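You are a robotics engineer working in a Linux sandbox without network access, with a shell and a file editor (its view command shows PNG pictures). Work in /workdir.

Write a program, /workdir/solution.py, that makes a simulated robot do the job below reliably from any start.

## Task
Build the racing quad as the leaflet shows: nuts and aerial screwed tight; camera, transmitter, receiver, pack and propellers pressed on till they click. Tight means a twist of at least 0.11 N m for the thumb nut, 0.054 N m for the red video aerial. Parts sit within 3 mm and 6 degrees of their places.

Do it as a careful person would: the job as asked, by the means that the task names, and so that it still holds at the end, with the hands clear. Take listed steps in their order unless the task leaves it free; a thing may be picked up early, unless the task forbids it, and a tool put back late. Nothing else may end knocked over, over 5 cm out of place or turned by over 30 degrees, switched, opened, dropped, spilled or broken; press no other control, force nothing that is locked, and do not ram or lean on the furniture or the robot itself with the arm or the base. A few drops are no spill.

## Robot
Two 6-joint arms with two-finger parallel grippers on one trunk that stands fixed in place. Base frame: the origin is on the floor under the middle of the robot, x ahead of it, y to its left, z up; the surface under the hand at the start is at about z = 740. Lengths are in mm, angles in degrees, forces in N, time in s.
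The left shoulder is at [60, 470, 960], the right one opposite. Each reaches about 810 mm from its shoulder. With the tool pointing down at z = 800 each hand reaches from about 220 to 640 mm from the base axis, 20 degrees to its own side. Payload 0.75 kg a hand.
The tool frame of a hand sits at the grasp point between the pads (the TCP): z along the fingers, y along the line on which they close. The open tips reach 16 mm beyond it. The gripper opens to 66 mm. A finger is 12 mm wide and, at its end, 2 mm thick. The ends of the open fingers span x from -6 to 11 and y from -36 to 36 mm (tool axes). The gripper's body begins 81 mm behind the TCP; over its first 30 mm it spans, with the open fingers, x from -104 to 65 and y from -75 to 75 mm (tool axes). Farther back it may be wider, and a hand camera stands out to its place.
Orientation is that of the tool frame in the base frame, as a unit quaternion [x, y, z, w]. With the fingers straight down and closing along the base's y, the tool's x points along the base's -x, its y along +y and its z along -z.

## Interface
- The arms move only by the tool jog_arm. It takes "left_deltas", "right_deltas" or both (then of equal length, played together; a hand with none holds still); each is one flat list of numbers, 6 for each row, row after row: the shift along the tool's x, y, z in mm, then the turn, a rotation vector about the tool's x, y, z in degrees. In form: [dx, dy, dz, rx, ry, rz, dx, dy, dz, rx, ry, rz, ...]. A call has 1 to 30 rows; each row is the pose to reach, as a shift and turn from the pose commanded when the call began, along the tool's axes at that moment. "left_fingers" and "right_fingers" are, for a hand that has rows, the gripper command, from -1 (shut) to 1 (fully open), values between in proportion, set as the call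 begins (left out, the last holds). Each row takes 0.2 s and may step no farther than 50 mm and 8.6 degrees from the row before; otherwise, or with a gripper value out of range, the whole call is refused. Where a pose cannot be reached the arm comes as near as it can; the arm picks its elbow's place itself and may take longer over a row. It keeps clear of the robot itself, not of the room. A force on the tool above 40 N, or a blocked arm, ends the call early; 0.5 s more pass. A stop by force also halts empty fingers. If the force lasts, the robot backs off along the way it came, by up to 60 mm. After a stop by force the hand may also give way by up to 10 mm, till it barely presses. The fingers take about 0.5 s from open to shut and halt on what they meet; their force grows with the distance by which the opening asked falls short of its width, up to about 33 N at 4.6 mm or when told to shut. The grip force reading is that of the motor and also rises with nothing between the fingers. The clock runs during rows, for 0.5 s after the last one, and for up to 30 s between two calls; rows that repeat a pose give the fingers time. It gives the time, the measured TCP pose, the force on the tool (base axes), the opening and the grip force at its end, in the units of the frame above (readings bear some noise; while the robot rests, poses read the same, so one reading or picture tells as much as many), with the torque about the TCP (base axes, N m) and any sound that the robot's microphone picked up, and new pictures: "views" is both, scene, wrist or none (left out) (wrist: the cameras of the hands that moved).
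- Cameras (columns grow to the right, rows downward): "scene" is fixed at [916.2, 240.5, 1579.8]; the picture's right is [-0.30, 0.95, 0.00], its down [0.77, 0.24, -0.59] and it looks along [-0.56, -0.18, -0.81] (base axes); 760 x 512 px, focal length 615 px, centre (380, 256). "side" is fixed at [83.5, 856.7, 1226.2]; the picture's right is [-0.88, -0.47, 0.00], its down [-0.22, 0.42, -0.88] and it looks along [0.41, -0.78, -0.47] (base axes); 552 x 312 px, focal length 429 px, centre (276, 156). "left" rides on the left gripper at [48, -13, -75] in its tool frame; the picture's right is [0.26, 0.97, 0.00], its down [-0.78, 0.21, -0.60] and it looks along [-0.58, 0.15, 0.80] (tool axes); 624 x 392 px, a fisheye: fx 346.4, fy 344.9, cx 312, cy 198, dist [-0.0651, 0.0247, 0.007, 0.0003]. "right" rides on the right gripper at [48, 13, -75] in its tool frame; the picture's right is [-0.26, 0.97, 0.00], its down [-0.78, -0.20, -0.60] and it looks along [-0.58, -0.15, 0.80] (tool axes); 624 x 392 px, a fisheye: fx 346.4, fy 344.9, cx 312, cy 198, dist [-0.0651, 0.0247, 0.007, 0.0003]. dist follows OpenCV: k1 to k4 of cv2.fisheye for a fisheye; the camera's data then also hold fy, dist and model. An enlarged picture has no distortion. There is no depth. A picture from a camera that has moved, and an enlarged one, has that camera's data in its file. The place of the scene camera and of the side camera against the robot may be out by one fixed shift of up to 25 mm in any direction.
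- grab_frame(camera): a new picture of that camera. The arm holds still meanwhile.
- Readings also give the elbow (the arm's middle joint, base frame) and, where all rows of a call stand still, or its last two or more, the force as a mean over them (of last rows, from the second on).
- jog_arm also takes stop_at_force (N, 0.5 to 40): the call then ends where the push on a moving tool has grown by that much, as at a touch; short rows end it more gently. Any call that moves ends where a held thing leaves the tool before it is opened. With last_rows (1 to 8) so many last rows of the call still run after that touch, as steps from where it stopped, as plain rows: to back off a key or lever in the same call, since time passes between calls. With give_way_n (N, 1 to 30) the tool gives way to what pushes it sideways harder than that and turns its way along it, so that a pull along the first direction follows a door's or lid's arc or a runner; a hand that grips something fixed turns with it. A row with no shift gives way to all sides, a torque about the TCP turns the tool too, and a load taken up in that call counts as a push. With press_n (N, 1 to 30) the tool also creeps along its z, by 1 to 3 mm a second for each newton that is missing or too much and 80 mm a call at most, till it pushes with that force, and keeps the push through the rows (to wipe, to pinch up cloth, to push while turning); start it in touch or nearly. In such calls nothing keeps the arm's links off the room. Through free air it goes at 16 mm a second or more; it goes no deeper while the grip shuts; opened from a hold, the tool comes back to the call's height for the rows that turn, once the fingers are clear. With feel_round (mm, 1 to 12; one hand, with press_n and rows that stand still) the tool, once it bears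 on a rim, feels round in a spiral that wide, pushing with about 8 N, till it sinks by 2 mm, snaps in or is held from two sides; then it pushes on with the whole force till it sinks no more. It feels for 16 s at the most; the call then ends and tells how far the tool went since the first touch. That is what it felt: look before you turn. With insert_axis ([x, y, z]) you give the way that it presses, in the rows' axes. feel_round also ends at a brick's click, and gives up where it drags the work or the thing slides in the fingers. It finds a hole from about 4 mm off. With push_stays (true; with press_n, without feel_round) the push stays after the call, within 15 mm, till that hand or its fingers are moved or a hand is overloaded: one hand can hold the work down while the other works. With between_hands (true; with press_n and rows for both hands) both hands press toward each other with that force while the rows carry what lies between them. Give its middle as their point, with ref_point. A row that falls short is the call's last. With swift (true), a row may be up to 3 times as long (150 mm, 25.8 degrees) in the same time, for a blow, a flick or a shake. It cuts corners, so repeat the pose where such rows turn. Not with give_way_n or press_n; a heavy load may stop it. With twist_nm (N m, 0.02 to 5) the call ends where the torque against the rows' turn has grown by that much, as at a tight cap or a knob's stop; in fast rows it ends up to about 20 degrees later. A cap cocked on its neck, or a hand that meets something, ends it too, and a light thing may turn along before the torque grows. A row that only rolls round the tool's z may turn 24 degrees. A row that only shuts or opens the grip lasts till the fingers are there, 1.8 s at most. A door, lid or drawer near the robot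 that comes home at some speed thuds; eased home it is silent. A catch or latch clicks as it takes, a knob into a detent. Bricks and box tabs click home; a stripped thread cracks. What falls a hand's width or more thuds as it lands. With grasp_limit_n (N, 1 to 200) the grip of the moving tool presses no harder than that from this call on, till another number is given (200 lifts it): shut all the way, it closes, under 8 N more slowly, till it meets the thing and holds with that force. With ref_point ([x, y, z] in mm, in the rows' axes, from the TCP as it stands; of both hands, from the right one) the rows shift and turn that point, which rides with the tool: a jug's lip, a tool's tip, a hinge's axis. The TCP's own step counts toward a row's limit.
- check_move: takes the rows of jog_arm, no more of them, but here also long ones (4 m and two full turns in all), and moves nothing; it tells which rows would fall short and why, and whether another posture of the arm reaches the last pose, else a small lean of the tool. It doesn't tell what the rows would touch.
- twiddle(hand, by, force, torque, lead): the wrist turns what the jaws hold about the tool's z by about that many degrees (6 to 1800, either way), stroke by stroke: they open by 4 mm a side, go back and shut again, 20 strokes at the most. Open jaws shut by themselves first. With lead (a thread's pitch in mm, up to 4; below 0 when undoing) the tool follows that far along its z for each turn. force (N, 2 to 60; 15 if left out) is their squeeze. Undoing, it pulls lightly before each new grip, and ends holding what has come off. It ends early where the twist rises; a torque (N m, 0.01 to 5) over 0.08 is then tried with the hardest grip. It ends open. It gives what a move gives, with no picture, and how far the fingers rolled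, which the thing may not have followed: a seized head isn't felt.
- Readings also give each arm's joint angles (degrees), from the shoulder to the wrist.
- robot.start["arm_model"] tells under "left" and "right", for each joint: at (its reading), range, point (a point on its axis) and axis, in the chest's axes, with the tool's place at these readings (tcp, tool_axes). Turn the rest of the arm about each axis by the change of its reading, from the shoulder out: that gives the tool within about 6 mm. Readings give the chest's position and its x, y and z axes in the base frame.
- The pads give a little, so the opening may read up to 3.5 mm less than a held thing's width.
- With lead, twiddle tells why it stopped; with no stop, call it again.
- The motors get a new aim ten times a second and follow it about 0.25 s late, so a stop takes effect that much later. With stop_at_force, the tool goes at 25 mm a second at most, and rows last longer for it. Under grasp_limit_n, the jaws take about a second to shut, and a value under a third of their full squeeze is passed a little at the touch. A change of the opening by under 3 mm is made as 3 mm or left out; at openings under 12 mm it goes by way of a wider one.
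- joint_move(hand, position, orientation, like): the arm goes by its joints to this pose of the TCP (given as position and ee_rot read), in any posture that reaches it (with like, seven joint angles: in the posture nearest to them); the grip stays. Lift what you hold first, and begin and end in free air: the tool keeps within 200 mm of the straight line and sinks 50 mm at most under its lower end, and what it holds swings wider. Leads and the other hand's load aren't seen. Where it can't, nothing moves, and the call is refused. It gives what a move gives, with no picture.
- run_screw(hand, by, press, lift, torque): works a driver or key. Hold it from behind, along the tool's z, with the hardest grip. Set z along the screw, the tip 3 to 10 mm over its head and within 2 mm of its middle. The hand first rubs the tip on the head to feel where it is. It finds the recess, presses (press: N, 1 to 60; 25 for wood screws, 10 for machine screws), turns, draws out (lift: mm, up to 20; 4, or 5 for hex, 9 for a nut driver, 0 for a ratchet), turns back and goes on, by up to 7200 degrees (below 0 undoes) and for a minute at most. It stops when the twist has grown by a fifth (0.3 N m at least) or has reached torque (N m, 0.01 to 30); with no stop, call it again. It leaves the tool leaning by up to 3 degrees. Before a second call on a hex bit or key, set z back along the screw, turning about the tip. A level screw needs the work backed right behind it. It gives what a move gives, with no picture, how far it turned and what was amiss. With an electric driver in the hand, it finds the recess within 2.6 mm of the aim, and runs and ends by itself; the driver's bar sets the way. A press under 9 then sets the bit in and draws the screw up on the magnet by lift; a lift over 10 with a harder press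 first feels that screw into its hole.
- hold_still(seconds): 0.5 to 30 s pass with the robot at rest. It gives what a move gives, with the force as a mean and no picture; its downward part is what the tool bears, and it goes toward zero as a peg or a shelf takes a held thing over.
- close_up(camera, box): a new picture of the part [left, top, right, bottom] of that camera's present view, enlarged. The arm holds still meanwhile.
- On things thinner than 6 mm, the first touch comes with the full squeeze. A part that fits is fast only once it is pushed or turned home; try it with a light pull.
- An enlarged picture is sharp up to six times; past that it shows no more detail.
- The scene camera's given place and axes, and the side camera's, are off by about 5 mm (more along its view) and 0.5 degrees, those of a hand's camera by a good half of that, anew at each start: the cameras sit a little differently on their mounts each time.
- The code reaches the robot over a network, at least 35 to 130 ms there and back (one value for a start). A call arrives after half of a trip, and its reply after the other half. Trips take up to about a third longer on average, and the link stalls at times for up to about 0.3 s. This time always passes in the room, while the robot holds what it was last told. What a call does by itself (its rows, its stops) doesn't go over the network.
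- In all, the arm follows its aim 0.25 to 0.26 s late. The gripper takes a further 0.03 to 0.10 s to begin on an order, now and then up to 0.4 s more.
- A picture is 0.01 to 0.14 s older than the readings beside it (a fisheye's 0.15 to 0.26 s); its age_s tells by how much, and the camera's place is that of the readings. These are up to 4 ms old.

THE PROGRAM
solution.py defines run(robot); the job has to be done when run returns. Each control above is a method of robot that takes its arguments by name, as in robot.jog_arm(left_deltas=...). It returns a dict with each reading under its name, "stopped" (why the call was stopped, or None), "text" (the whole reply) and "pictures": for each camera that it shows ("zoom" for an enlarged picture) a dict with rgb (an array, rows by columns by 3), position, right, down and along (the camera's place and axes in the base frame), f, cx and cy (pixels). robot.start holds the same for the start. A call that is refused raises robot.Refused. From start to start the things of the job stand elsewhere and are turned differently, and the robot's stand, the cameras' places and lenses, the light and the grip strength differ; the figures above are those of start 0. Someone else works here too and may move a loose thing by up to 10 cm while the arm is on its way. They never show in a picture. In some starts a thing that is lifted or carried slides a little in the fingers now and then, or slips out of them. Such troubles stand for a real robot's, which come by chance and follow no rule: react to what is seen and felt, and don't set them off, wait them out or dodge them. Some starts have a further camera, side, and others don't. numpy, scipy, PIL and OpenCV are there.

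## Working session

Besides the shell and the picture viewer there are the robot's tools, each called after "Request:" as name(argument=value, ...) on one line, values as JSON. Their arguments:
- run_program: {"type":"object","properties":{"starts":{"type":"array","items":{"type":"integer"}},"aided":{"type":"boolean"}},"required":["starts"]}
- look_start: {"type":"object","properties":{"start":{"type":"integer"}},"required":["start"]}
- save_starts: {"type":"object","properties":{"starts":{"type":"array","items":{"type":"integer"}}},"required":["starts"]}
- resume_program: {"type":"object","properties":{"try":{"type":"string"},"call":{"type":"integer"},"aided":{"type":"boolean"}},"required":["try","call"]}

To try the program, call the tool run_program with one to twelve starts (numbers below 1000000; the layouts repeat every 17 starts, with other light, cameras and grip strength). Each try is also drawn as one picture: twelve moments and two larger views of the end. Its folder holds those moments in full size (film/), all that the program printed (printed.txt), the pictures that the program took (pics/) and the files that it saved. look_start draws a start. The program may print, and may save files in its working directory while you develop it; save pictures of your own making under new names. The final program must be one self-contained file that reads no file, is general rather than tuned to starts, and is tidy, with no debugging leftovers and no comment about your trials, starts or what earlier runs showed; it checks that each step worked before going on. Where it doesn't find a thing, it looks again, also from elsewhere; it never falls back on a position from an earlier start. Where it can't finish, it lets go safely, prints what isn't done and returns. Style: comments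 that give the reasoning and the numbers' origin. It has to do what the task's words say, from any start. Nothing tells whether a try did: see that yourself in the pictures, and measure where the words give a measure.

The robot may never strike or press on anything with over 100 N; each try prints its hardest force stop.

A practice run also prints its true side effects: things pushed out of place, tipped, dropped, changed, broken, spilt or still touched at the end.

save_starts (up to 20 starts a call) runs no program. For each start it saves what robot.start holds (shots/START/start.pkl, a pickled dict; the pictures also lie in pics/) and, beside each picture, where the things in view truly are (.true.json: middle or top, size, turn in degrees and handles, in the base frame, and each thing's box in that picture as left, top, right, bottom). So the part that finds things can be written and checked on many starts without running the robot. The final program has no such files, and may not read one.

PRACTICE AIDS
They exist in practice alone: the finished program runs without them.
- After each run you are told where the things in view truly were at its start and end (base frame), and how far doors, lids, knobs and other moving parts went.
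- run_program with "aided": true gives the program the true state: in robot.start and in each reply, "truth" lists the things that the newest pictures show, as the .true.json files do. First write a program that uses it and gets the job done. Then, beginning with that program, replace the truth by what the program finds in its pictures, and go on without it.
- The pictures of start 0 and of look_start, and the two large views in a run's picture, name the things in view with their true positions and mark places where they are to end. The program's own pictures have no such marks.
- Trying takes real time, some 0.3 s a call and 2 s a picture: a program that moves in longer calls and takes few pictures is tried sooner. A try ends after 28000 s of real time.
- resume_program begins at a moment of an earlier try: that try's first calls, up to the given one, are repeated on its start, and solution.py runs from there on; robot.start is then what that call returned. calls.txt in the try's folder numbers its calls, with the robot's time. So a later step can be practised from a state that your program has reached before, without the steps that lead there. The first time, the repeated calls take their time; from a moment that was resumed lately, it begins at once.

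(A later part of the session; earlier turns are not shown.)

```bash
cd /workdir && cat src/a_geom.py src/b_shape.py src/c_models.py
```

```text
import collections
import itertools

import cv2
import numpy as np
from scipy.spatial import ConvexHull
from scipy.spatial.transform import Rotation

cv2.setNumThreads(1)

# ============================================================================
# Geometry.  A pose is a 4 x 4 matrix; lengths are mm, angles degrees unless a
# name says otherwise.
# ============================================================================
X, Y, Z = np.eye(3)
EYE = np.eye(4)
SIGNS = list(itertools.product((-1, 1), repeat=2))


def unit(v):
    v = np.asarray(v, float)
    return v / (np.linalg.norm(v, axis=-1, keepdims=True) + 1e-12)


def norm(v):
    return float(np.linalg.norm(v))


def exp_rot(radians):
    return cv2.Rodrigues(np.asarray(radians, float))[0]


def log_rot(R):
    """The rotation vector of R, in radians."""
    return Rotation.from_matrix(R).as_rotvec()


def rot(axis, degrees):
    return exp_rot(unit(axis) * np.radians(degrees))


def angle(a, b):
    return float(np.degrees(np.arccos(np.clip(unit(a) @ unit(b), -1, 1))))


def turn_of(R):
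    return float(np.degrees(np.arccos(np.clip((np.trace(R[:3, :3]) - 1) / 2, -1, 1))))


def align(a, b):
    """The smallest rotation that takes the direction a to the direction b."""
    axis = np.cross(a, b)
    if norm(axis) < 1e-9:
        axis = np.cross(a, X if abs(unit(a)[0]) < 0.9 else Y)
    return rot(axis, angle(a, b))


def heading(v):
    return float(np.degrees(np.arctan2(v[1], v[0])))


def spin(axis, degrees):
    """Rotations about x, y or z (0, 1, 2), one for each angle of an array."""
    a, i, j = np.radians(degrees), (axis + 1) % 3, (axis + 2) % 3
    R = np.zeros(np.shape(a) + (3, 3))
    R[..., axis, axis] = 1
    R[..., i, i] = R[..., j, j] = np.cos(a)
    R[..., j, i], R[..., i, j] = np.sin(a), -np.sin(a)
    return R


def wrap(value, period=360.0):
    return (value + period / 2) % period - period / 2


def pose(R=None, p=(0, 0, 0)):
    """A pose, or an array of poses."""
    R = np.eye(3) if R is None else R
    T = np.zeros(np.broadcast_shapes(R.shape[:-2], np.shape(p)[:-1]) + (4, 4))
    T[..., :3, :3], T[..., :3, 3], T[..., 3, 3] = R, p, 1
    return T


def shift(*p):
    return pose(None, p if len(p) == 3 else p[0])


def about(point, R):
    """The rotation R about a point, as a pose."""
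    return pose(R, point - R @ point)


def inv(T):
    R = np.swapaxes(T[..., :3, :3], -1, -2)
    return pose(R, -(R @ T[..., :3, 3:])[..., 0])


def apply(T, points):
    """Points moved by a pose; an array of poses gives an array of such sets."""
    moved = np.asarray(points, float) @ np.swapaxes(T[..., :3, :3], -1, -2)
    return moved + (T[..., None, :3, 3] if moved.ndim == T.ndim else T[..., :3, 3])


def gap(A, B):
    """The step from pose B to pose A: its turn (radians) and the move of the origin."""
    turn = log_rot(A[..., :3, :3] @ np.swapaxes(B[..., :3, :3], -1, -2))
    return np.concatenate([turn, A[..., :3, 3] - B[..., :3, 3]], -1)


def stepped(T, step):
    return pose(exp_rot(step[:3]) @ T[:3, :3], T[:3, 3] + step[3:])


def carry(lever):
    """The matrix that gives a step (turn, move) anew for a point so far away."""
    M = np.eye(6)
    M[3:, :3] = np.cross(lever, np.eye(3))
    return M


def between(A, B, share):
    """The pose that lies this share of the way from A to B."""
    R = A[:3, :3] @ exp_rot(share * log_rot(A[:3, :3].T @ B[:3, :3]))
    return pose(R, A[:3, 3] + share * (B[:3, 3] - A[:3, 3]))


# ============================================================================
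# Shapes.  Every thing is a union of convex solids with flat marks on them.
# One description serves to find a thing, to measure it and to keep clear of it.
# ============================================================================
# Hue, its tolerance, then the ranges of saturation and of brightness (as a
# share of the mat's), wide enough for shadow on one side and glare on the other.
COLOURS = {
    "red": (358, 13, 0.28, 2, 0.12, 9),
    "orange": (22, 9, 0.58, 2, 0.2, 9),
    "yellow": (48, 11, 0.5, 2, 0.3, 9),
    "gold": (41, 15, 0.64, 2, 0.15, 9),
    "green": (135, 35, 0.25, 2, 0.15, 9),
    "blue": (218, 16, 0.42, 2, 0.25, 9),
    "purple": (282, 22, 0.25, 2, 0.15, 9),
    "wood": (36, 10, 0.2, 0.66, 0.3, 9),
    "cream": (0, 999, -1, 0.33, 0.9, 9),
    "white": (0, 999, -1, 0.17, 1.0, 9),
    "pale": (0, 999, -1, 0.3, 0.3, 9),
    "steel": (0, 999, -1, 0.36, 0.1, 9),
    "carbon": (0, 999, -1, 0.45, -1, 0.8),
    "black": (0, 999, -1, 2, -1, 0.55),
    "any": (0, 999, -1, 2, -1, 9),
}
COLOUR_INDEX = {name: i for i, name in enumerate(COLOURS)}
COLOUR_TABLE = np.array(list(COLOURS.values()), np.float32)
TELLING = np.array([name not in ("pale", "steel", "any") for name in COLOURS])
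MOST_FACES = 26


def disc(radius, x=0.0, y=0.0, corners=None):
    corners = corners or (24 if radius > 5 else 16 if radius > 1.9 else 12)
    a = np.arange(corners) * 2 * np.pi / corners
    return np.c_[x + radius * np.cos(a), y + radius * np.sin(a)]


def rect(x0, x1, y0, y1, radius=0.0):
    """A rectangle, anticlockwise, its corners rounded by the radius."""
    (x0, x1), (y0, y1) = sorted((x0, x1)), sorted((y0, y1))
    r = radius
    corners = [(x1 - r, y1 - r), (x0 + r, y1 - r), (x0 + r, y0 + r), (x1 - r, y0 + r)]
    steps = np.radians([0, 30, 60, 90] if r else [0])
    return np.array([(x + r * np.cos(a + k * np.pi / 2), y + r * np.sin(a + k * np.pi / 2))
                     for k, (x, y) in enumerate(corners) for a in steps])


class Solid:
    """The convex body between two outlines of like form at two heights; a faint one shows no edges."""

    def __init__(self, colour, low, z0, z1, high=None, at=EYE, bevel=0.0, side=None, faint=False):
        high = low if high is None else high
        n = len(low)
        V = apply(at, np.r_[np.c_[low, np.full(n, z0)], np.c_[high, np.full(n, z1)]])
        i, j = np.arange(n), np.roll(np.arange(n), -1)
        sides = unit(np.cross(V[n + j] - V[i], V[n + i] - V[j]))
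        self.normals = np.r_[sides, [-at[:3, 2]], [at[:3, 2]]]
        offsets = -(V @ self.normals.T).max(0)
        self.planes = np.c_[self.normals, offsets]
        self.vertices, self.bevel, self.faint = V, bevel, faint
        self.faces = [(a, b, n + b, n + a) for a, b in zip(i, j)] + [tuple(i), tuple(n + i)]
        self.colours = [COLOUR_INDEX[side or colour]] * n + [COLOUR_INDEX[colour]] * 2
        # Each edge: its two ends and the two faces that meet in it.
        self.edges = np.r_[np.c_[i, j, i, np.full(n, n)], np.c_[n + i, n + j, i, np.full(n, n + 1)],
                           np.c_[j, n + j, i, j]]


def rod(colour, radius, z0, z1, x=0.0, y=0.0, top=None, **more):
    low = disc(radius, x, y)
    return Solid(colour, low, z0, z1, disc(top or radius, x, y, len(low)), **more)


class Mark:
    """A print or an opening in a face that looks along the z of 'at'."""

    def __init__(self, colour, outline, z, at=EYE):
        self.colour, self.outline = COLOUR_INDEX[colour], np.asarray(outline, np.float32)
        self.at = at @ shift(0, 0, z)

    def covers(self, points):
        local = apply(inv(self.at), points)
        return np.array([abs(z) < 0.05 and cv2.pointPolygonTest(self.outline, (x, y), False) >= 0
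                         for x, y, z in local.tolist()], bool)


class Shape:
    """Solids and marks, with points spread along their edges and over their faces."""

    def __init__(self, items, step=1.2):
        self.solids = [s for s in items if isinstance(s, Solid)]
        self.marks = [m for m in items if isinstance(m, Mark)]
        self.vertices = np.concatenate([s.vertices for s in self.solids])
        low, high = self.vertices.min(0), self.vertices.max(0)
        self.centre, self.radius = (low + high) / 2, norm(high - low) / 2
        self.planes = np.array([np.r_[s.planes, s.planes[[0] * (MOST_FACES - len(s.planes))]]
                                for s in self.solids], np.float32)
        self.middles = np.array([s.vertices.mean(0) for s in self.solids])
        self.radii = np.array([np.linalg.norm(s.vertices - s.vertices.mean(0), axis=1).max()
                               for s in self.solids])
        self._sample_edges(step)
        self._sample_faces(1.7 * step)

    def edge_table(self):
        """A row for each edge: ends, face normals, outward way, colours, bevel."""
        rows = []
        for s in (s for s in self.solids if not s.faint):
            a, b, f, g = s.edges.T
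            colours = np.array(s.colours)
            rows.append(np.c_[s.vertices[a], s.vertices[b], s.normals[f], s.normals[g],
                              unit(s.normals[f] + s.normals[g]), colours[f], colours[g],
                              np.full(len(a), s.bevel)])
        for m in self.marks:
            a = apply(m.at, np.c_[m.outline, np.zeros(len(m.outline))])
            b, up = np.roll(a, -1, 0), np.tile(m.at[:3, 2], (len(a), 1))
            rows.append(np.c_[a, b, up, up, unit(np.cross(b - a, up)),
                              np.tile([m.colour, m.colour, 0], (len(a), 1))])
        return np.concatenate(rows)

    def _sample_edges(self, step):
        table = self.edge_table()
        lengths = np.linalg.norm(table[:, 3:6] - table[:, :3], axis=1)
        counts = np.ceil(lengths / step).astype(int)
        row = np.repeat(np.arange(len(table)), counts)
        share = np.concatenate([(np.arange(n) + 0.5) / n for n in counts])
        t = table[row]
        points = t[:, :3] + share[:, None] * (t[:, 3:6] - t[:, :3])
        n1, n2 = t[:, 6:9], t[:, 9:12]
        bend = (n1 * n2).sum(1)
        # An edge is none where it is buried, or where a face of like colour runs on.
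        square = (np.abs(bend) < 0.3)[:, None]
        gone = self.depth(points + 0.1 * (n1 + n2)) < 0
        for a, b, colour in ((n1, n2, t[:, 15]), (n2, n1, t[:, 16])):
            depths = self.depths(points + np.where(square, 0.2 * (b - a), 0.1 * (a + b)))
            alike = np.array([s.colours[-1] for s in self.solids]) == colour[:, None]
            gone |= ((depths < 0) & alike).any(1) & (self.depth(points + 0.2 * (a + b)) > 0) \
                & (self.depth(points + 0.2 * (a - b)) > 0)
        keep = np.random.default_rng(0).permutation(np.nonzero(~gone)[0])
        t = t[keep]
        self.edge_row, self.edge_share, self.edge_points = row[keep], share[keep], points[keep]
        self.edge_along, self.edge_out = unit(t[:, 3:6] - t[:, :3]), t[:, 12:15]
        self.edge_normals = np.stack([t[:, 6:9], t[:, 9:12]])
        self.edge_colours, self.edge_bevel = t[:, 15:17].T.astype(int), t[:, 17]
        self.edge_length = (lengths / counts)[row[keep]]
        self.edge_printed = bend[keep] > 0.9999
        self.edge_sharp = bend[keep] < 0.8

    def _sample_faces(self, step):
        rng, points, normals, colours = np.random.default_rng(0), [], [], []
        for s in self.solids:
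            for face, normal, colour in zip(s.faces, s.normals, s.colours):
                v = s.vertices[list(face)]
                a, b = v[1:-1] - v[0], v[2:] - v[0]
                areas = np.linalg.norm(np.cross(a, b), axis=1) / 2
                count = int(areas.sum() / step ** 2 + rng.random())
                k = rng.choice(len(areas), count, p=areas / areas.sum())
                u = np.sort(rng.random((count, 2)), axis=1)
                points.append(v[0] + u[:, :1] * a[k] + (u[:, 1:] - u[:, :1]) * b[k])
                normals += [normal] * count
                colours += [colour] * count
        points, normals, colours = np.concatenate(points), np.array(normals), np.array(colours)
        for m in self.marks:
            colours[m.covers(points)] = m.colour
        keep = rng.permutation(np.nonzero(self.depth(points + 0.1 * normals) > 0)[0])
        self.face_points, self.face_normals = points[keep], normals[keep]
        self.face_colours, self.face_area = colours[keep], step ** 2

    def depths(self, points):
        """How far each point lies outside each solid, at the least (below 0: inside)."""
        gap = np.linalg.norm(points[:, None] - self.middles, axis=2) - self.radii
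        i, k = np.nonzero(gap < 12)
        planes = self.planes[k]
        exact = (np.einsum("nfc,nc->nf", planes[..., :3], points[i]) + planes[..., 3]).max(1)
        gap[i, k] = np.maximum(exact, gap[i, k])
        return gap

    def depth(self, points):
        return self.depths(points).min(1)

    def hides(self, points, eye, margin=-0.12):
        """Which points the solids, grown by the margin, hide from an eye."""
        way = eye - points
        to_middle = self.middles - eye
        along = unit(-way) @ to_middle.T
        near = (to_middle ** 2).sum(1) - along ** 2 < (self.radii + abs(margin)) ** 2
        i, k = np.nonzero(near)
        planes = self.planes[k]
        start = np.einsum("nfc,nc->nf", planes[..., :3], points[i].astype(np.float32))
        rate = np.einsum("nfc,nc->nf", planes[..., :3], way[i].astype(np.float32))
        t = -(start + planes[..., 3] - margin) / np.where(np.abs(rate) < 1e-6, 1e-6, rate)
        enter = np.where(rate <= -1e-6, t, 0).max(1)
        leave = np.where(rate > -1e-6, t, 1).min(1)
        hidden = np.zeros(len(points), bool)
        hidden[i[enter < leave]] = True
        return hidden


# ============================================================================
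# The kit, measured from close pictures against the mat's 20 mm grid.  Each part
# is drawn as it sits in the finished quad: x to the tail, z up, z = 0 its foot.
# ============================================================================
UNDER = pose(rot(X, 180))
STACK, PEG = 15.25, 28.35               # the tall and the short pins, on the diagonals
POST_X, POST_Y, POST_TOP = 54.2, 21.0, 29.0
NOSE_SEAT, TAIL_SEAT = -67.3, 72.3
MOTOR, SOCKET = 95.0, 4.5               # the motor along its arm, the socket on the transmitter


def pin(radius, low, high, x=0.0, y=0.0):
    """A steel pin with a chamfered tip."""
    return [rod("steel", radius, low, high - 2.2, x, y),
            rod("steel", radius, high - 2.2, high, x, y, top=radius - 1)]


def base_plate():
    """The base plate in its wooden jig; z = 0 is the plate's top."""
    items = [Solid("carbon", rect(-82.5, 88.5, -27.1, 27.1, 5), -3, 0),
             Solid("carbon", rect(-35.2, 35.2, -35.2, 35.2, 5), -3, 0), Mark("any", disc(6.9), 0)]
    for s in (-1, 1):
        items += [Mark("any", rect(s * 36.2, s * 48.2, -6.9, 6.9, 3), 0),
                  Solid("wood", rect(-10, 10, s * 35.7, s * 43.7), -9, 0)]
    items += [Solid("wood", rect(x, x + 8, -12, 12), -9, 0) for x in (-91, 89)]
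    for sx, sy in SIGNS:
        items += pin(1.85, 0, 27, sx * STACK, sy * STACK) + pin(1.85, 0, 9, sx * PEG, sy * PEG)
        x, y = sx * POST_X, sy * POST_Y
        items += [rod("red", 3, 0, POST_TOP, x, y)] + pin(2, POST_TOP, 41, x, y)
        for middle, a, b, high in ((NOSE_SEAT, 10, 10, 6), (TAIL_SEAT, 11.35, 12.35, 7)):
            x, y = middle + sx * a, sy * b
            items += [Solid("orange", rect(x, x + sx * 2.4, y - sy * 4.4, y + sy * 2.4), 0, high),
                      Solid("orange", rect(x - sx * 4.4, x + sx * 2.4, y, y + sy * 2.4), 0, high)]
    return Shape(items, 1.5)


def motor_arm():
    """x runs from the inner hole to the motor; the foot under the motor reaches the mat."""
    return Shape([
        Solid("white", rect(-7.5, MOTOR, -6.55, 6.55, 2), 0, 5, side="pale"),
        rod("white", 14, 0, 5, MOTOR, side="pale"),
        Solid("black", rect(28.7, 84, -1.7, 1.7), 5, 6.5),
        Solid("black", rect(44.8, 54.6, -6.8, 6.8), -0.3, 6.6),
        rod("orange", 7, -9, 0, MOTOR, top=9), rod("black", 11, 5, 8, MOTOR),
        rod("steel", 12.05, 8, 17.4, MOTOR), rod("red", 12.05, 17.4, 22.1, MOTOR), *pin(1.5, 22.1, 30.2, MOTOR)
    ] + [Mark("black", disc(2.15, hole), z, at) for hole in (0, 18.5) for z, at in ((5, EYE), (0, UNDER))])


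def grommets():
    return [item for sx, sy in SIGNS for item in (
        rod("black", 3.95, 0, 9, sx * STACK, sy * STACK), Mark("black", disc(2.15, sx * STACK, sy * STACK), 9))]


def speed_controller():
    return Shape(grommets() + [
        Solid("green", rect(-21, 21, -21, 21, 3), 3.6, 5.1), Solid("pale", rect(-8.7, 8.7, -21, 21), 5.1, 8.5),
        Solid("yellow", rect(19, 33, -8, 8), 0.7, 8.5, bevel=0.6)])


def flight_controller():
    arrow = [(-18.5, 0), (-12, -6), (-12, -2.2), (-5.5, -2.2), (-5.5, 2.2), (-12, 2.2), (-12, 6)]
    return Shape(grommets() + [
        Solid("blue", rect(-21, 21, -21, 21, 3), 3.6, 5.1), Solid("black", rect(-2, 10, -6, 6), 5.1, 6),
        Mark("white", arrow, 5.1)
    ] + [Solid("white", rect(-8, 8, s * 15, s * 21.1), 0.5, 8.6, side="pale") for s in (-1, 1)])


def nose_camera():
    return Shape([Solid("red", rect(-9.5, 9.5, -9.5, 9.5), 0, 24, bevel=1.1),
                  rod("black", 6.6, 9.5, 18.4, at=pose(rot(Y, -90), (0, 0, 15)), bevel=0.5)], 0.8)


def transmitter():
    return Shape([
        Solid("steel", rect(-11.1, 11.1, -12, 12), 0, 13.9, bevel=0.5),
        Solid("gold", disc(4.3, SOCKET, 0, 6), 13.9, 17.8), rod("gold", 2.9, 17.8, 25.4, SOCKET),
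        rod("gold", 2.9, 25.4, 27, SOCKET, top=1.9)
    ] + [Solid("steel", rect(-10, -3.4, y - 0.7, y + 0.7), 13.9, 16.5, faint=True)
         for y in (-10.3, -6.5, -2.2, 2.2, 6.5, 10.3)], 0.8)


def top_plate():
    return Shape([
        Solid("white", rect(-63.2, 62.2, -28.1, 28.1, 5), 0, 3, side="pale"),
        Solid("orange", rect(-54, -46, -4, 4), 3, 8, bevel=0.6), Mark("any", rect(42.4, 56, -7.9, 7.9, 3), 3)
    ] + [Solid("orange", rect(x, x + 2.5, -9.2, 9.2), 3, 9, bevel=0.6) for x in (-34.2, 39.7)]
        + [Solid("orange", rect(-20, 28, s * 17.6, s * 20.6), 3, 11.9, bevel=0.6) for s in (-1, 1)]
        + [Mark("any", disc(2.25, sx * POST_X, sy * POST_Y), z, at) for sx, sy in SIGNS
           for z, at in ((3, EYE), (0, UNDER))], 1.5)


def thumb_nut():
    """Its flat ends mirror the lamps, so they may have any colour."""
    return Shape([rod("any", 6.9, 0, 11.05, side="gold"), Mark("black", disc(2.25), 11.05),
                  Mark("black", disc(2.25), 0, UNDER)], 0.6)


def race_pack():
    return Shape([
        Solid("yellow", rect(-35, 35, -17, 17), 0, 26, bevel=2.2),
        Solid("black", rect(35, 45, -6.9, 6.9), 14, 22, bevel=0.6)
    ] + [Mark("black", rect(s * 21, s * 26.8, -15, 15), 26) for s in (-1, 1)], 1.3)


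def receiver():
    return Shape([Solid("white", rect(-11, 11, -11, 11), 0, 9, bevel=1, side="pale"),
                  Solid("cream", rect(-10, 10, -10, 10), 9, 13, bevel=0.4, side="pale"),
                  Mark("pale", disc(6), 13)], 0.8)


def aerial():
    return Shape([rod("gold", 5.9, 0, 12.7), rod("gold", 5.9, 12.7, 14.2, top=4.8),
                  rod("black", 2.3, 14.2, 55), rod("red", 9, 55, 71), rod("red", 9, 71, 74.1, top=6)], 1)


def propeller(colour, pitch):
    """The blades lie along y; each is near enough a flat leaf, pitched about its length."""
    leaf = np.array([(3.2, 6), (6.6, 21), (6.8, 31), (4.6, 43.5), (1.2, 51.3)])
    leaf = np.r_[leaf, leaf[::-1] * (-1, 1)]
    blades = [Solid(colour, leaf, -0.2, 0.2, at=pose(rot(Z, a) @ rot(Y, pitch), (0, 0, 4.5))) for a in (0, 180)]
    return Shape([rod(colour, 6.4, 0, 8.9), Mark("black", disc(1.7), 8.9)] + blades, 1)


# The hand, measured by the other hand's camera.  Cuts through the finger on the
# tool's +y side, its tip in the plane y = 0: z, then the ranges of x and of y.
FINGER_CUTS = [(16, -2.3, 7.3, -0.3, 1.05), (-22, -17.9, 14.6, 4, 18), (-32, -22.5, 18, 5, 22),
               (-44, -28, 27, 6.5, 25), (-70, -26, 24, 7, 25)]
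# The rail, the small camera, the motor, the housing behind it and the wrist: ranges of x, y and z.
BODY_BOXES = [(-24, 32, -77, 77, -98, -68), (30, 68, -27, 27, -90, -64), (-42, 28, -28, 28, -132, -90),
              (-108, -40, -28, 28, -138, -88), (-38, 38, -38, 38, -225, -130)]


def finger(side, opening=0.0):
    def cut(row):
        return rect(row[1], row[2], side * (row[3] + opening / 2), side * (row[4] + opening / 2))

    return Shape([Solid("black", cut(b), b[0], a[0], cut(a)) for a, b in zip(FINGER_CUTS, FINGER_CUTS[1:])], 1)
```

```bash
cd /workdir && cat src/d_vision.py src/e_grid.py
```

```text
# ============================================================================
# Pictures, and fitting shapes to them.
# ============================================================================
def likeness(hsv, colour):
    """How well pixels fit the colours of these indices, from 0 to 1."""
    hue, wide, s0, s1, v0, v1 = np.moveaxis(COLOUR_TABLE[colour], -1, 0)
    off = np.abs((hsv[..., 0] - hue + 180) % 360 - 180)
    s, v = hsv[..., 1], hsv[..., 2]
    least = np.minimum((wide - off) / 8, np.minimum(s - s0, s1 - s) / 0.12)
    return np.clip(0.5 + np.minimum(least, np.minimum(v - v0, v1 - v) / 0.2), 0, 1)


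def lookup(image, pixels):
    flat = np.ascontiguousarray(pixels, np.float32).reshape(-1, 2)
    padded = np.resize(flat, (-(-len(flat) // 1000), 1000, 2))
    values = cv2.remap(image, padded, None, cv2.INTER_LINEAR, borderMode=cv2.BORDER_REPLICATE)
    return values.reshape(-1, *image.shape[2:])[:len(flat)].reshape(*pixels.shape[:-1], *image.shape[2:])


class Picture:
    """An enlarged picture (so free of distortion) and the pose of its camera."""

    RECENT = collections.deque()        # only the pictures used last keep their large working copies

    def __init__(self, data, camera, grey=None):
        self.rgb, self.camera = np.asarray(data["rgb"], np.uint8), camera
        self.f, self.middle = data["f"], np.array([data["cx"], data["cy"]])
        self.size = np.array(self.rgb.shape[1::-1])
        self.blockers = []
        self.grey = self._mat_colour(grey)
        self._copies = {}

    def _kept(self, name, make):
        if self in self.RECENT:
            self.RECENT.remove(self)
        self.RECENT.append(self)
        if len(self.RECENT) > 4:
            self.RECENT.popleft()._copies.clear()
        if name not in self._copies:
            self._copies[name] = make()
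        return self._copies[name]

    def _mat_colour(self, last):
        """The mat is the largest pale, nearly grey area; it sets the white balance."""
        small = cv2.resize(self.rgb, (78, 78), interpolation=cv2.INTER_AREA).reshape(-1, 3) + 1.0
        hue = small / small.mean(1, keepdims=True)
        like = (small.mean(1) > 90) & (np.abs(hue - (0.96, 1.0, 1.04)).max(1) < 0.14)
        if last is not None:
            like &= np.abs(hue - last / last.mean()).max(1) < 0.05
        if like.mean() < 0.1:
            return np.array([165.0, 172.0, 178.0]) if last is None else last
        return np.median(small[like], axis=0)

    @property
    def balanced(self):
        """The colours, scaled so that the mat has brightness 1 and is as blue-grey as it is."""
        gain = (np.array([0.94, 0.98, 1.0]) / self.grey).astype(np.float32)
        return self._kept("balanced", lambda: cv2.GaussianBlur(self.rgb.astype(np.float32), (0, 0), 0.8) * gain)

    def like_mat(self):
        """Where the picture has the mat's tint, which the wood, the paper and the floor lack."""
        red, green, blue = cv2.split(cv2.GaussianBlur(self.balanced, (0, 0), 3))
        return (green > 0.33) & (np.abs(blue - red - 0.09 * green) < 0.1 * green) \
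            & (np.abs(blue + red - 2 * green) < 0.12 * green)

    def colour_at(self, pixels):
        rgb = lookup(self.balanced, pixels)
        return cv2.cvtColor(rgb.reshape(-1, 1, 3), cv2.COLOR_RGB2HSV).reshape(rgb.shape)

    def _slopes(self, blur):
        """The products of the colour slopes, as shares of the brightness around."""
        smooth = cv2.GaussianBlur(self.rgb.astype(np.float32), (0, 0), blur)
        level = cv2.blur(smooth.mean(2), (int(6 * blur) | 1,) * 2) + 30
        dx, dy = (cv2.Sobel(smooth, cv2.CV_32F, k, 1 - k) for k in (1, 0))
        sums = np.dstack([np.einsum("ijk,ijk->ij", a, b) for a, b in ((dx, dx), (dx, dy), (dy, dy))])
        return sums * (((blur + 0.8) * 0.18 / level) ** 2)[..., None]

    def edge_strength(self, pixels, normals, blur):
        """The step of colour across lines with these normals, less that along them."""
        xx, xy, yy = np.moveaxis(lookup(self._kept(blur, lambda: self._slopes(blur)), pixels), -1, 0)
        nx, ny = normals[..., 0], normals[..., 1]
        across = xx * nx * nx + 2 * xy * nx * ny + yy * ny * ny
        return np.sqrt(np.maximum(across - 3 * (xx + yy - across), 0))

    def project(self, points):
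        """Pixels and depths of points of the world."""
        local = (points - self.camera[:3, 3]) @ self.camera[:3, :3]
        return self.middle + self.f * local[..., :2] / np.maximum(local[..., 2:], 1), local[..., 2]

    def rays(self, pixels):
        flat = (np.asarray(pixels, float) - self.middle) / self.f
        return np.concatenate([flat, np.ones_like(flat[..., :1])], -1) @ self.camera[:3, :3].T

    def on_level(self, pixels, z):
        rays, eye = self.rays(pixels), self.camera[:3, 3]
        return eye + rays * ((z - eye[2]) / np.minimum(rays[..., 2], -1e-3))[..., None]

    def inside(self, pixels, margin=3):
        return ((pixels > margin) & (pixels < self.size - 1 - margin)).all(-1)

    def open_view(self, others=()):
        """A mask of the pixels that neither the fingers nor the other things cover."""
        mask = np.ones(self.size[::-1], np.uint8)
        for shape, T, margin in self._covers(others):
            for solid in shape.solids:
                pixels, depths = self.project(apply(T, solid.vertices))
                if depths.min() > 2:
                    hull = cv2.convexHull(pixels.astype(np.int32))
                    cv2.fillConvexPoly(mask, hull, 0)
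                    cv2.polylines(mask, [hull], True, 0, int(min(2 * (margin + 0.7) * self.f / depths.mean() + 2, 99)))
        return mask

    def _covers(self, others):
        return [(s, self.camera @ T, margin) for s, T, margin in self.blockers] + [(s, T, 0.0) for s, T in others]

    def shows(self, points, others=()):
        """Which points lie in the picture with neither the fingers nor other things before them."""
        pixels, depths = self.project(points)
        seen = self.inside(pixels) & (depths > 20)
        for shape, T, margin in self._covers(others):
            back = inv(T)
            eye = apply(back, self.camera[:3, 3])
            local = apply(back, points[seen])
            seen[seen] = ~shape.hides(local + (margin + 0.5) * unit(eye - local), eye, margin)
        return seen


def outline(shape, T, picture, others=(), most=600, only=None):
    """The shape's edge points that the picture should show, and what is known of each."""
    eye = apply(inv(T), picture.camera[:3, 3])
    facing = np.einsum("knc,nc->kn", shape.edge_normals, unit(eye - shape.edge_points))
    front = facing > 0
    rim = front[0] != front[1]
    wanted = rim | (facing.min(0) > 0.15) & (shape.edge_sharp | shape.edge_printed)
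    index = np.nonzero(wanted if only is None else wanted & only)[0]
    index = index[picture.inside(picture.project(apply(T, shape.edge_points[index]))[0])]
    share = min(1.0, 1.6 * most / max(len(index), 1))
    index = index[:int(1.6 * most)]
    points = shape.edge_points[index]
    index = index[~shape.hides(points, eye)]
    points, along, out = shape.edge_points[index], shape.edge_along[index], shape.edge_out[index]
    # A rounded edge shows its rim where the line of sight grazes it.
    graze = unit(np.cross(along, eye - points))
    graze *= np.where((graze * out).sum(1) < 0, -1, 1)[:, None]
    bulge = np.where(rim[index, None], graze, out)
    points = apply(T, points + shape.edge_bevel[index, None] * (bulge - 2 ** 0.5 * out))
    seen = picture.shows(points, others)
    index, points = index[seen], points[seen]
    normals = graze[seen] @ T[:3, :3].T
    pixels, depths = picture.project(points)
    across = normals @ picture.camera[:3, :2]
    stretch = picture.f / depths / np.maximum(np.linalg.norm(across, axis=1), 1e-6)
    foreshortening = np.linalg.norm(np.cross(along[seen], unit(eye - shape.edge_points[index])), axis=1)
    face = np.argmax(facing[:, index], axis=0)
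    return dict(index=index, points=points, normals=normals, pixels=pixels, across=unit(across),
                scale=stretch, length=shape.edge_length[index] * foreshortening / share,
                colour=shape.edge_colours[face, index], crease=~(rim | shape.edge_printed)[index])


def edges_near(picture, line, reach):
    """Up to four edges of the picture across each outline point: offsets in mm and merits."""
    scale = float(np.median(line["scale"]))
    pixels = float(np.clip(reach * scale, 3, 90))
    blur = 1.0 if pixels < 16 else 2.0
    steps = np.arange(-int(pixels / blur) - 1, int(pixels / blur) + 2) * blur
    across = line["across"][:, None]
    strength = picture.edge_strength(line["pixels"][:, None] + steps[:, None] * across, across, blur)
    before, here, after = strength[:, :-2], strength[:, 1:-1], strength[:, 2:]
    peaks = np.where((here > before) & (here >= after), here, 0)
    best = np.argsort(-peaks / (1 + np.abs(steps[1:-1]) / pixels), axis=1)[:, :4]
    before, here, after, peaks = (np.take_along_axis(a, best, 1) for a in (before, here, after, peaks))
    offset = steps[1:-1][best] + blur * np.clip(
        0.5 * (before - after) / np.minimum(before - 2 * here + after, -1e-9), -0.5, 0.5)
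    # An edge is the likelier ours, the more its inner side has our colour and its outer has not.
    aside = np.clip(0.6 * scale, 2, 4)
    colour = line["colour"][:, None]
    inner, outer = (likeness(picture.colour_at(
        line["pixels"][:, None] + (offset + d)[..., None] * across), colour) for d in (-aside, aside))
    rim = TELLING[colour] & ~line["crease"][:, None]
    merit = peaks ** 2 / (peaks ** 2 + 0.07 ** 2) * (0.2 + 0.8 * inner) * (1 - 0.4 * outer * rim)
    return offset / line["scale"][:, None], merit


class Fit:
    """A fitted pose, how well its edges and colours agree, and how sure it is."""

    def __init__(self, T, edges=0.0, length=0.0, colours=0.0, area=0.0, information=None):
        self.T, self.edges, self.length = T, edges, length
        self.colours, self.area, self.information = colours, area, information

    @property
    def quality(self):
        """From 0 to 1; a right pose gets over a half.  Little to go by counts against it."""
        return (0.7 * self.edges + 0.3 * self.colours) * self.length / (self.length + 10)


def belief(turn, move, R=None):
    """The information of a pose known to these degrees and mm about and along the axes R."""
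    R = np.eye(3) if R is None else R
    information = np.zeros((6, 6))
    information[:3, :3] = R @ np.diag(np.radians(np.ones(3) * turn) ** -2.0) @ R.T
    information[3:, 3:] = R @ np.diag((np.ones(3) * move) ** -2.0) @ R.T
    return information


def edge_equations(picture, line, offset, merit, centre, step, width):
    """Weights and residuals of the edges once the pose has made a step (turn, move)."""
    J = np.c_[np.cross(line["points"] - centre, line["normals"]), line["normals"]]
    miss = offset - (J @ step)[:, None]
    pull = merit * np.exp(-0.5 * (miss / width) ** 2)
    pull /= pull.sum(1, keepdims=True) + 0.25
    # Errors of the model and of the edge run on along some 8 mm, so count that as one reading.
    noise = np.hypot(0.12, 0.5 / line["scale"]) + 0.15 * width + 0.15 * line["crease"]
    weight = pull * (line["length"] / 8 / noise ** 2)[:, None]
    return J, weight.sum(1), (weight * offset).sum(1)


def fit(shape, T, pictures, prior, reach=4.0, others=(), most=500, only=None, finest=0.0):
    """Move the shape from T, held back by the prior, till its edges lie on those of the pictures.

    It looks 'reach' mm to either side at first, and half as far in each further round.
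    """
    first, anchor = T, apply(T, shape.centre)
    information = prior
    while True:
        centre = apply(T, shape.centre)
        lines = [(p, outline(shape, T, p, others, most, only)) for p in pictures]
        lines = [(p, line, *edges_near(p, line, reach)) for p, line in lines if len(line["index"]) > 5]
        if not lines:
            return Fit(T, information=prior)
        pixel = 1 / max(np.median(line["scale"]) for _, line, _, _ in lines)
        least = max(0.25, 0.9 * pixel, finest)
        gone = np.r_[log_rot(T[:3, :3] @ first[:3, :3].T), centre - anchor]
        step = np.zeros(6)
        for width in np.maximum(reach * np.array([0.6, 0.5, 0.4, 0.33, 0.27, 0.22, 0.2]), least):
            information, pull = prior.copy(), -prior @ gone
            for p, line, offset, merit in lines:
                J, weight, target = edge_equations(p, line, offset, merit, centre, step, width)
                information += J.T @ (J * weight[:, None])
                pull += J.T @ target
            step = np.linalg.solve(information, pull)
        T = shift(step[3:]) @ about(centre, exp_rot(step[:3])) @ T
        if reach <= 3.2 * least:
            return judge(shape, T, pictures, others, most, only, information)
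        reach = max(reach / 2, 3 * least)


def judge(shape, T, pictures, others=(), most=500, only=None, information=None):
    """How much of the shape's outline and colour the pictures bear out at this pose."""
    length, found, (area, agreeing) = 0.0, 0.0, np.zeros((2, len(COLOURS)))
    for picture in pictures:
        line = outline(shape, T, picture, others, most, only)
        if len(line["index"]) <= 5:
            continue
        width = max(0.35, 0.9 / np.median(line["scale"]))
        offset, merit = edges_near(picture, line, 2.5 * width)
        support = np.minimum(1.5 * merit, 1) * np.exp(-0.5 * (offset / width) ** 2)
        weight = line["length"] * np.where(line["crease"], 0.5, 1)
        length, found = length + weight.sum(), found + weight @ support.max(1)
        eye = apply(inv(T), picture.camera[:3, 3])
        points, colours = shape.face_points[:most], shape.face_colours[:most]
        facing = (shape.face_normals[:most] * unit(eye - points)).sum(1)
        seen = (facing > 0.1) & TELLING[colours]
        seen[seen] = ~shape.hides(points[seen], eye)
        seen[seen] = picture.shows(apply(T, points[seen]), others)
        if seen.any():
            like = likeness(picture.colour_at(picture.project(apply(T, points[seen]))[0]), colours[seen])
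            weight = facing[seen] * shape.face_area * len(shape.face_points) / len(points)
            area += np.bincount(colours[seen], weight, len(area))
            agreeing += np.bincount(colours[seen], weight * like, len(area))
    # A small patch of another colour tells much, so each colour counts by the root of its area.
    colours = (agreeing / np.sqrt(area + 1e-6)).sum() / np.sqrt(area + 1e-6).sum()
    return Fit(T, found / max(length, 1e-6), length, colours, area.sum(), information)


# ============================================================================
# The mat's grid tells where a camera truly is: wholly, but for steps of one
# square.  The world frame is the base frame, shifted so that the grid's lines
# lie at multiples of its pitch.
# ============================================================================
PITCH = 20.0
TABLE, MAT = 740.0, 749.0


class Grid:
    """The faint bright lines in a picture, as rays of the camera."""

    def __init__(self, picture, on_mat=None):
        camera = picture.camera
        distance = (camera[2, 3] - MAT) / max(0.4, -camera[2, 2])
        pixels, normals, self.weights = self._ridges(picture, distance)
        R = camera[:3, :3]
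        here = picture.on_level(pixels, MAT)
        along = unit(picture.on_level(pixels + normals[:, ::-1] * (-1, 1), MAT) - here)
        rays = picture.rays(pixels)
        self.axis = np.argmin(np.abs(along[:, :2]), axis=1)
        keep = (np.abs(along[:, :2]).min(1) < 0.3) & (unit(rays)[:, 2] < -0.4)
        if on_mat is not None:
            keep &= on_mat(here)
        self.rays, self.axis, self.weights = rays[keep] @ R, self.axis[keep], self.weights[keep]
        self.usable = min((self.axis == k).sum() for k in (0, 1)) > 100
        self.pixels_a_mm = picture.f / distance

    @staticmethod
    def _ridges(picture, distance):
        """Points on crests of brightness about 1 mm wide, away from edges and colour."""
        rgb = picture.rgb.astype(np.float32)
        s = float(np.clip(0.55 * picture.f / distance, 1.3, 4))
        smooth = cv2.GaussianBlur(np.log(rgb.mean(2) + 8), (0, 0), s)

        def slope(image, k):
            return cv2.Sobel(image, cv2.CV_32F, 1 - k, k, scale=1 / 8)

        gx, gy = slope(smooth, 0), slope(smooth, 1)
        xx, xy, yy = slope(gx, 0), slope(gx, 1), slope(gy, 1)
        bend = (xx + yy - np.sqrt((xx - yy) ** 2 + 4 * xy ** 2)) / 2
        bad = (np.hypot(gx, gy) * s > 0.06) | ~picture.like_mat()
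        bad = cv2.dilate(bad.astype(np.uint8), np.ones((int(4 * s) | 1,) * 2, np.uint8)) > 0
        bad[:6] = bad[-6:] = bad[:, :6] = bad[:, -6:] = True
        v, u = np.nonzero((-bend * s * s > 0.003) & ~bad)
        a = 0.5 * np.arctan2(2 * xy[v, u], (xx - yy)[v, u]) + np.pi / 2
        normals = np.c_[np.cos(a), np.sin(a)]
        crest = -(gx[v, u] * normals[:, 0] + gy[v, u] * normals[:, 1]) / bend[v, u]
        # Grain makes short crests, a line long ones.
        crests = np.zeros(bad.shape, np.uint8)
        crests[v, u] = np.abs(crest) < 0.6
        _, labels, stats, _ = cv2.connectedComponentsWithStats(crests)
        on = (crests[v, u] > 0) & (stats[labels[v, u], 2:4].max(1) > 5 * s + 2)
        weights = np.minimum(-bend[v, u] * s * s / 0.015, 1)
        return (np.c_[u, v] + crest[:, None] * normals)[on], normals[on], weights[on]

    def _sharpness(self, k, R, height, angles):
        """How sharply one family of lines bunches, for each turn about z and tilt along it."""
        mine = np.nonzero(self.axis == k)[0]
        mine = mine[np.argsort(-self.weights[mine])[:2000]]
        weights = np.tile(self.weights[mine], len(angles))
        cos, sin = (f(np.radians(angles))[:, None] for f in (np.cos, np.sin))
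        table = []
        for yaw in angles:
            r = self.rays[mine] @ (rot(Z, yaw) @ R).T
            place = r[:, k] * height / -(r[:, 2] * cos + (1 - 2 * k) * r[:, 1 - k] * sin)
            place = (np.clip(place + 600, 0, 1198) + 1200 * np.arange(len(angles))[:, None]).ravel()
            low, size = place.astype(int), 1200 * len(angles)
            counts = np.bincount(low, weights * (low + 1 - place), size) \
                + np.bincount(low + 1, weights * (place - low), size)
            counts = counts.reshape(len(angles), -1)
            table.append(((counts - cv2.blur(counts, (9, 1))) ** 2).sum(1))
        return np.array(table) / np.max(table)

    def search(self, camera):
        """The camera's pose, from a guess that may be 9 degrees and a sixth in height out."""
        R, eye = camera[:3, :3], camera[:3, 3].copy()
        angles = np.arange(-9, 9.1, 0.5)
        first, second = (self._sharpness(k, R, eye[2] - MAT, angles) for k in (0, 1))
        i = np.argmax(first.max(1) + second.max(1))
        R = exp_rot(np.radians([angles[first[i].argmax()], angles[second[i].argmax()], 0])) \
            @ rot(Z, angles[i]) @ R
        rays = self.rays @ R.T
        heights = (eye[2] - MAT) * np.arange(0.84, 1.16, 0.003)
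        waves = [(self.weights * np.exp(2j * np.pi * rays[:, k] / -rays[:, 2] * heights[:, None] / PITCH)
                  )[:, self.axis == k].sum(1) for k in (0, 1)]
        i = np.argmax(abs(waves[0]) + abs(waves[1]))
        eye[2] = MAT + heights[i]
        for k in (0, 1):
            eye[k] += wrap(-np.angle(waves[k][i]) / (2 * np.pi) * PITCH - eye[k], PITCH)
        return self.track(pose(R, eye), belief(2, 8))

    def track(self, camera, prior):
        """The pose near the guess that lays the lines on the grid, its information, or None."""
        first, rows = camera, np.arange(len(self.axis))
        # Some 15 mm of a clear line count as one reading, good to 0.12 mm.
        worth = self.weights / (15 * self.pixels_a_mm) / 0.12 ** 2
        for width in (6, 4.5, 3, 2.2, 1.5, 1, 0.8, 0.7, 0.6, 0.6):
            rays = self.rays @ camera[:3, :3].T
            rays *= ((MAT - camera[2, 3]) / rays[:, 2])[:, None]
            miss = wrap(camera[self.axis, 3] + rays[rows, self.axis], PITCH)
            normals = np.eye(3)[self.axis]
            normals[:, 2] = -rays[rows, self.axis] / rays[:, 2]
            J = np.c_[np.cross(rays, normals), normals]
            weight = worth * np.clip(1 - (miss / width) ** 2, 0, 1) ** 2 * min(1, 1.5 / width)
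            information = J.T @ (J * weight[:, None])
            pull = -J.T @ (weight * miss) - prior @ gap(camera, first)
            camera = stepped(camera, np.linalg.solve(information + prior, pull))
        on = np.abs(miss) < 0.5
        if self.weights[on].sum() < 0.35 * self.weights.sum() \
                or min(worth[on & (self.axis == k)].sum() for k in (0, 1)) < 150:
            return None
        return camera, information
```

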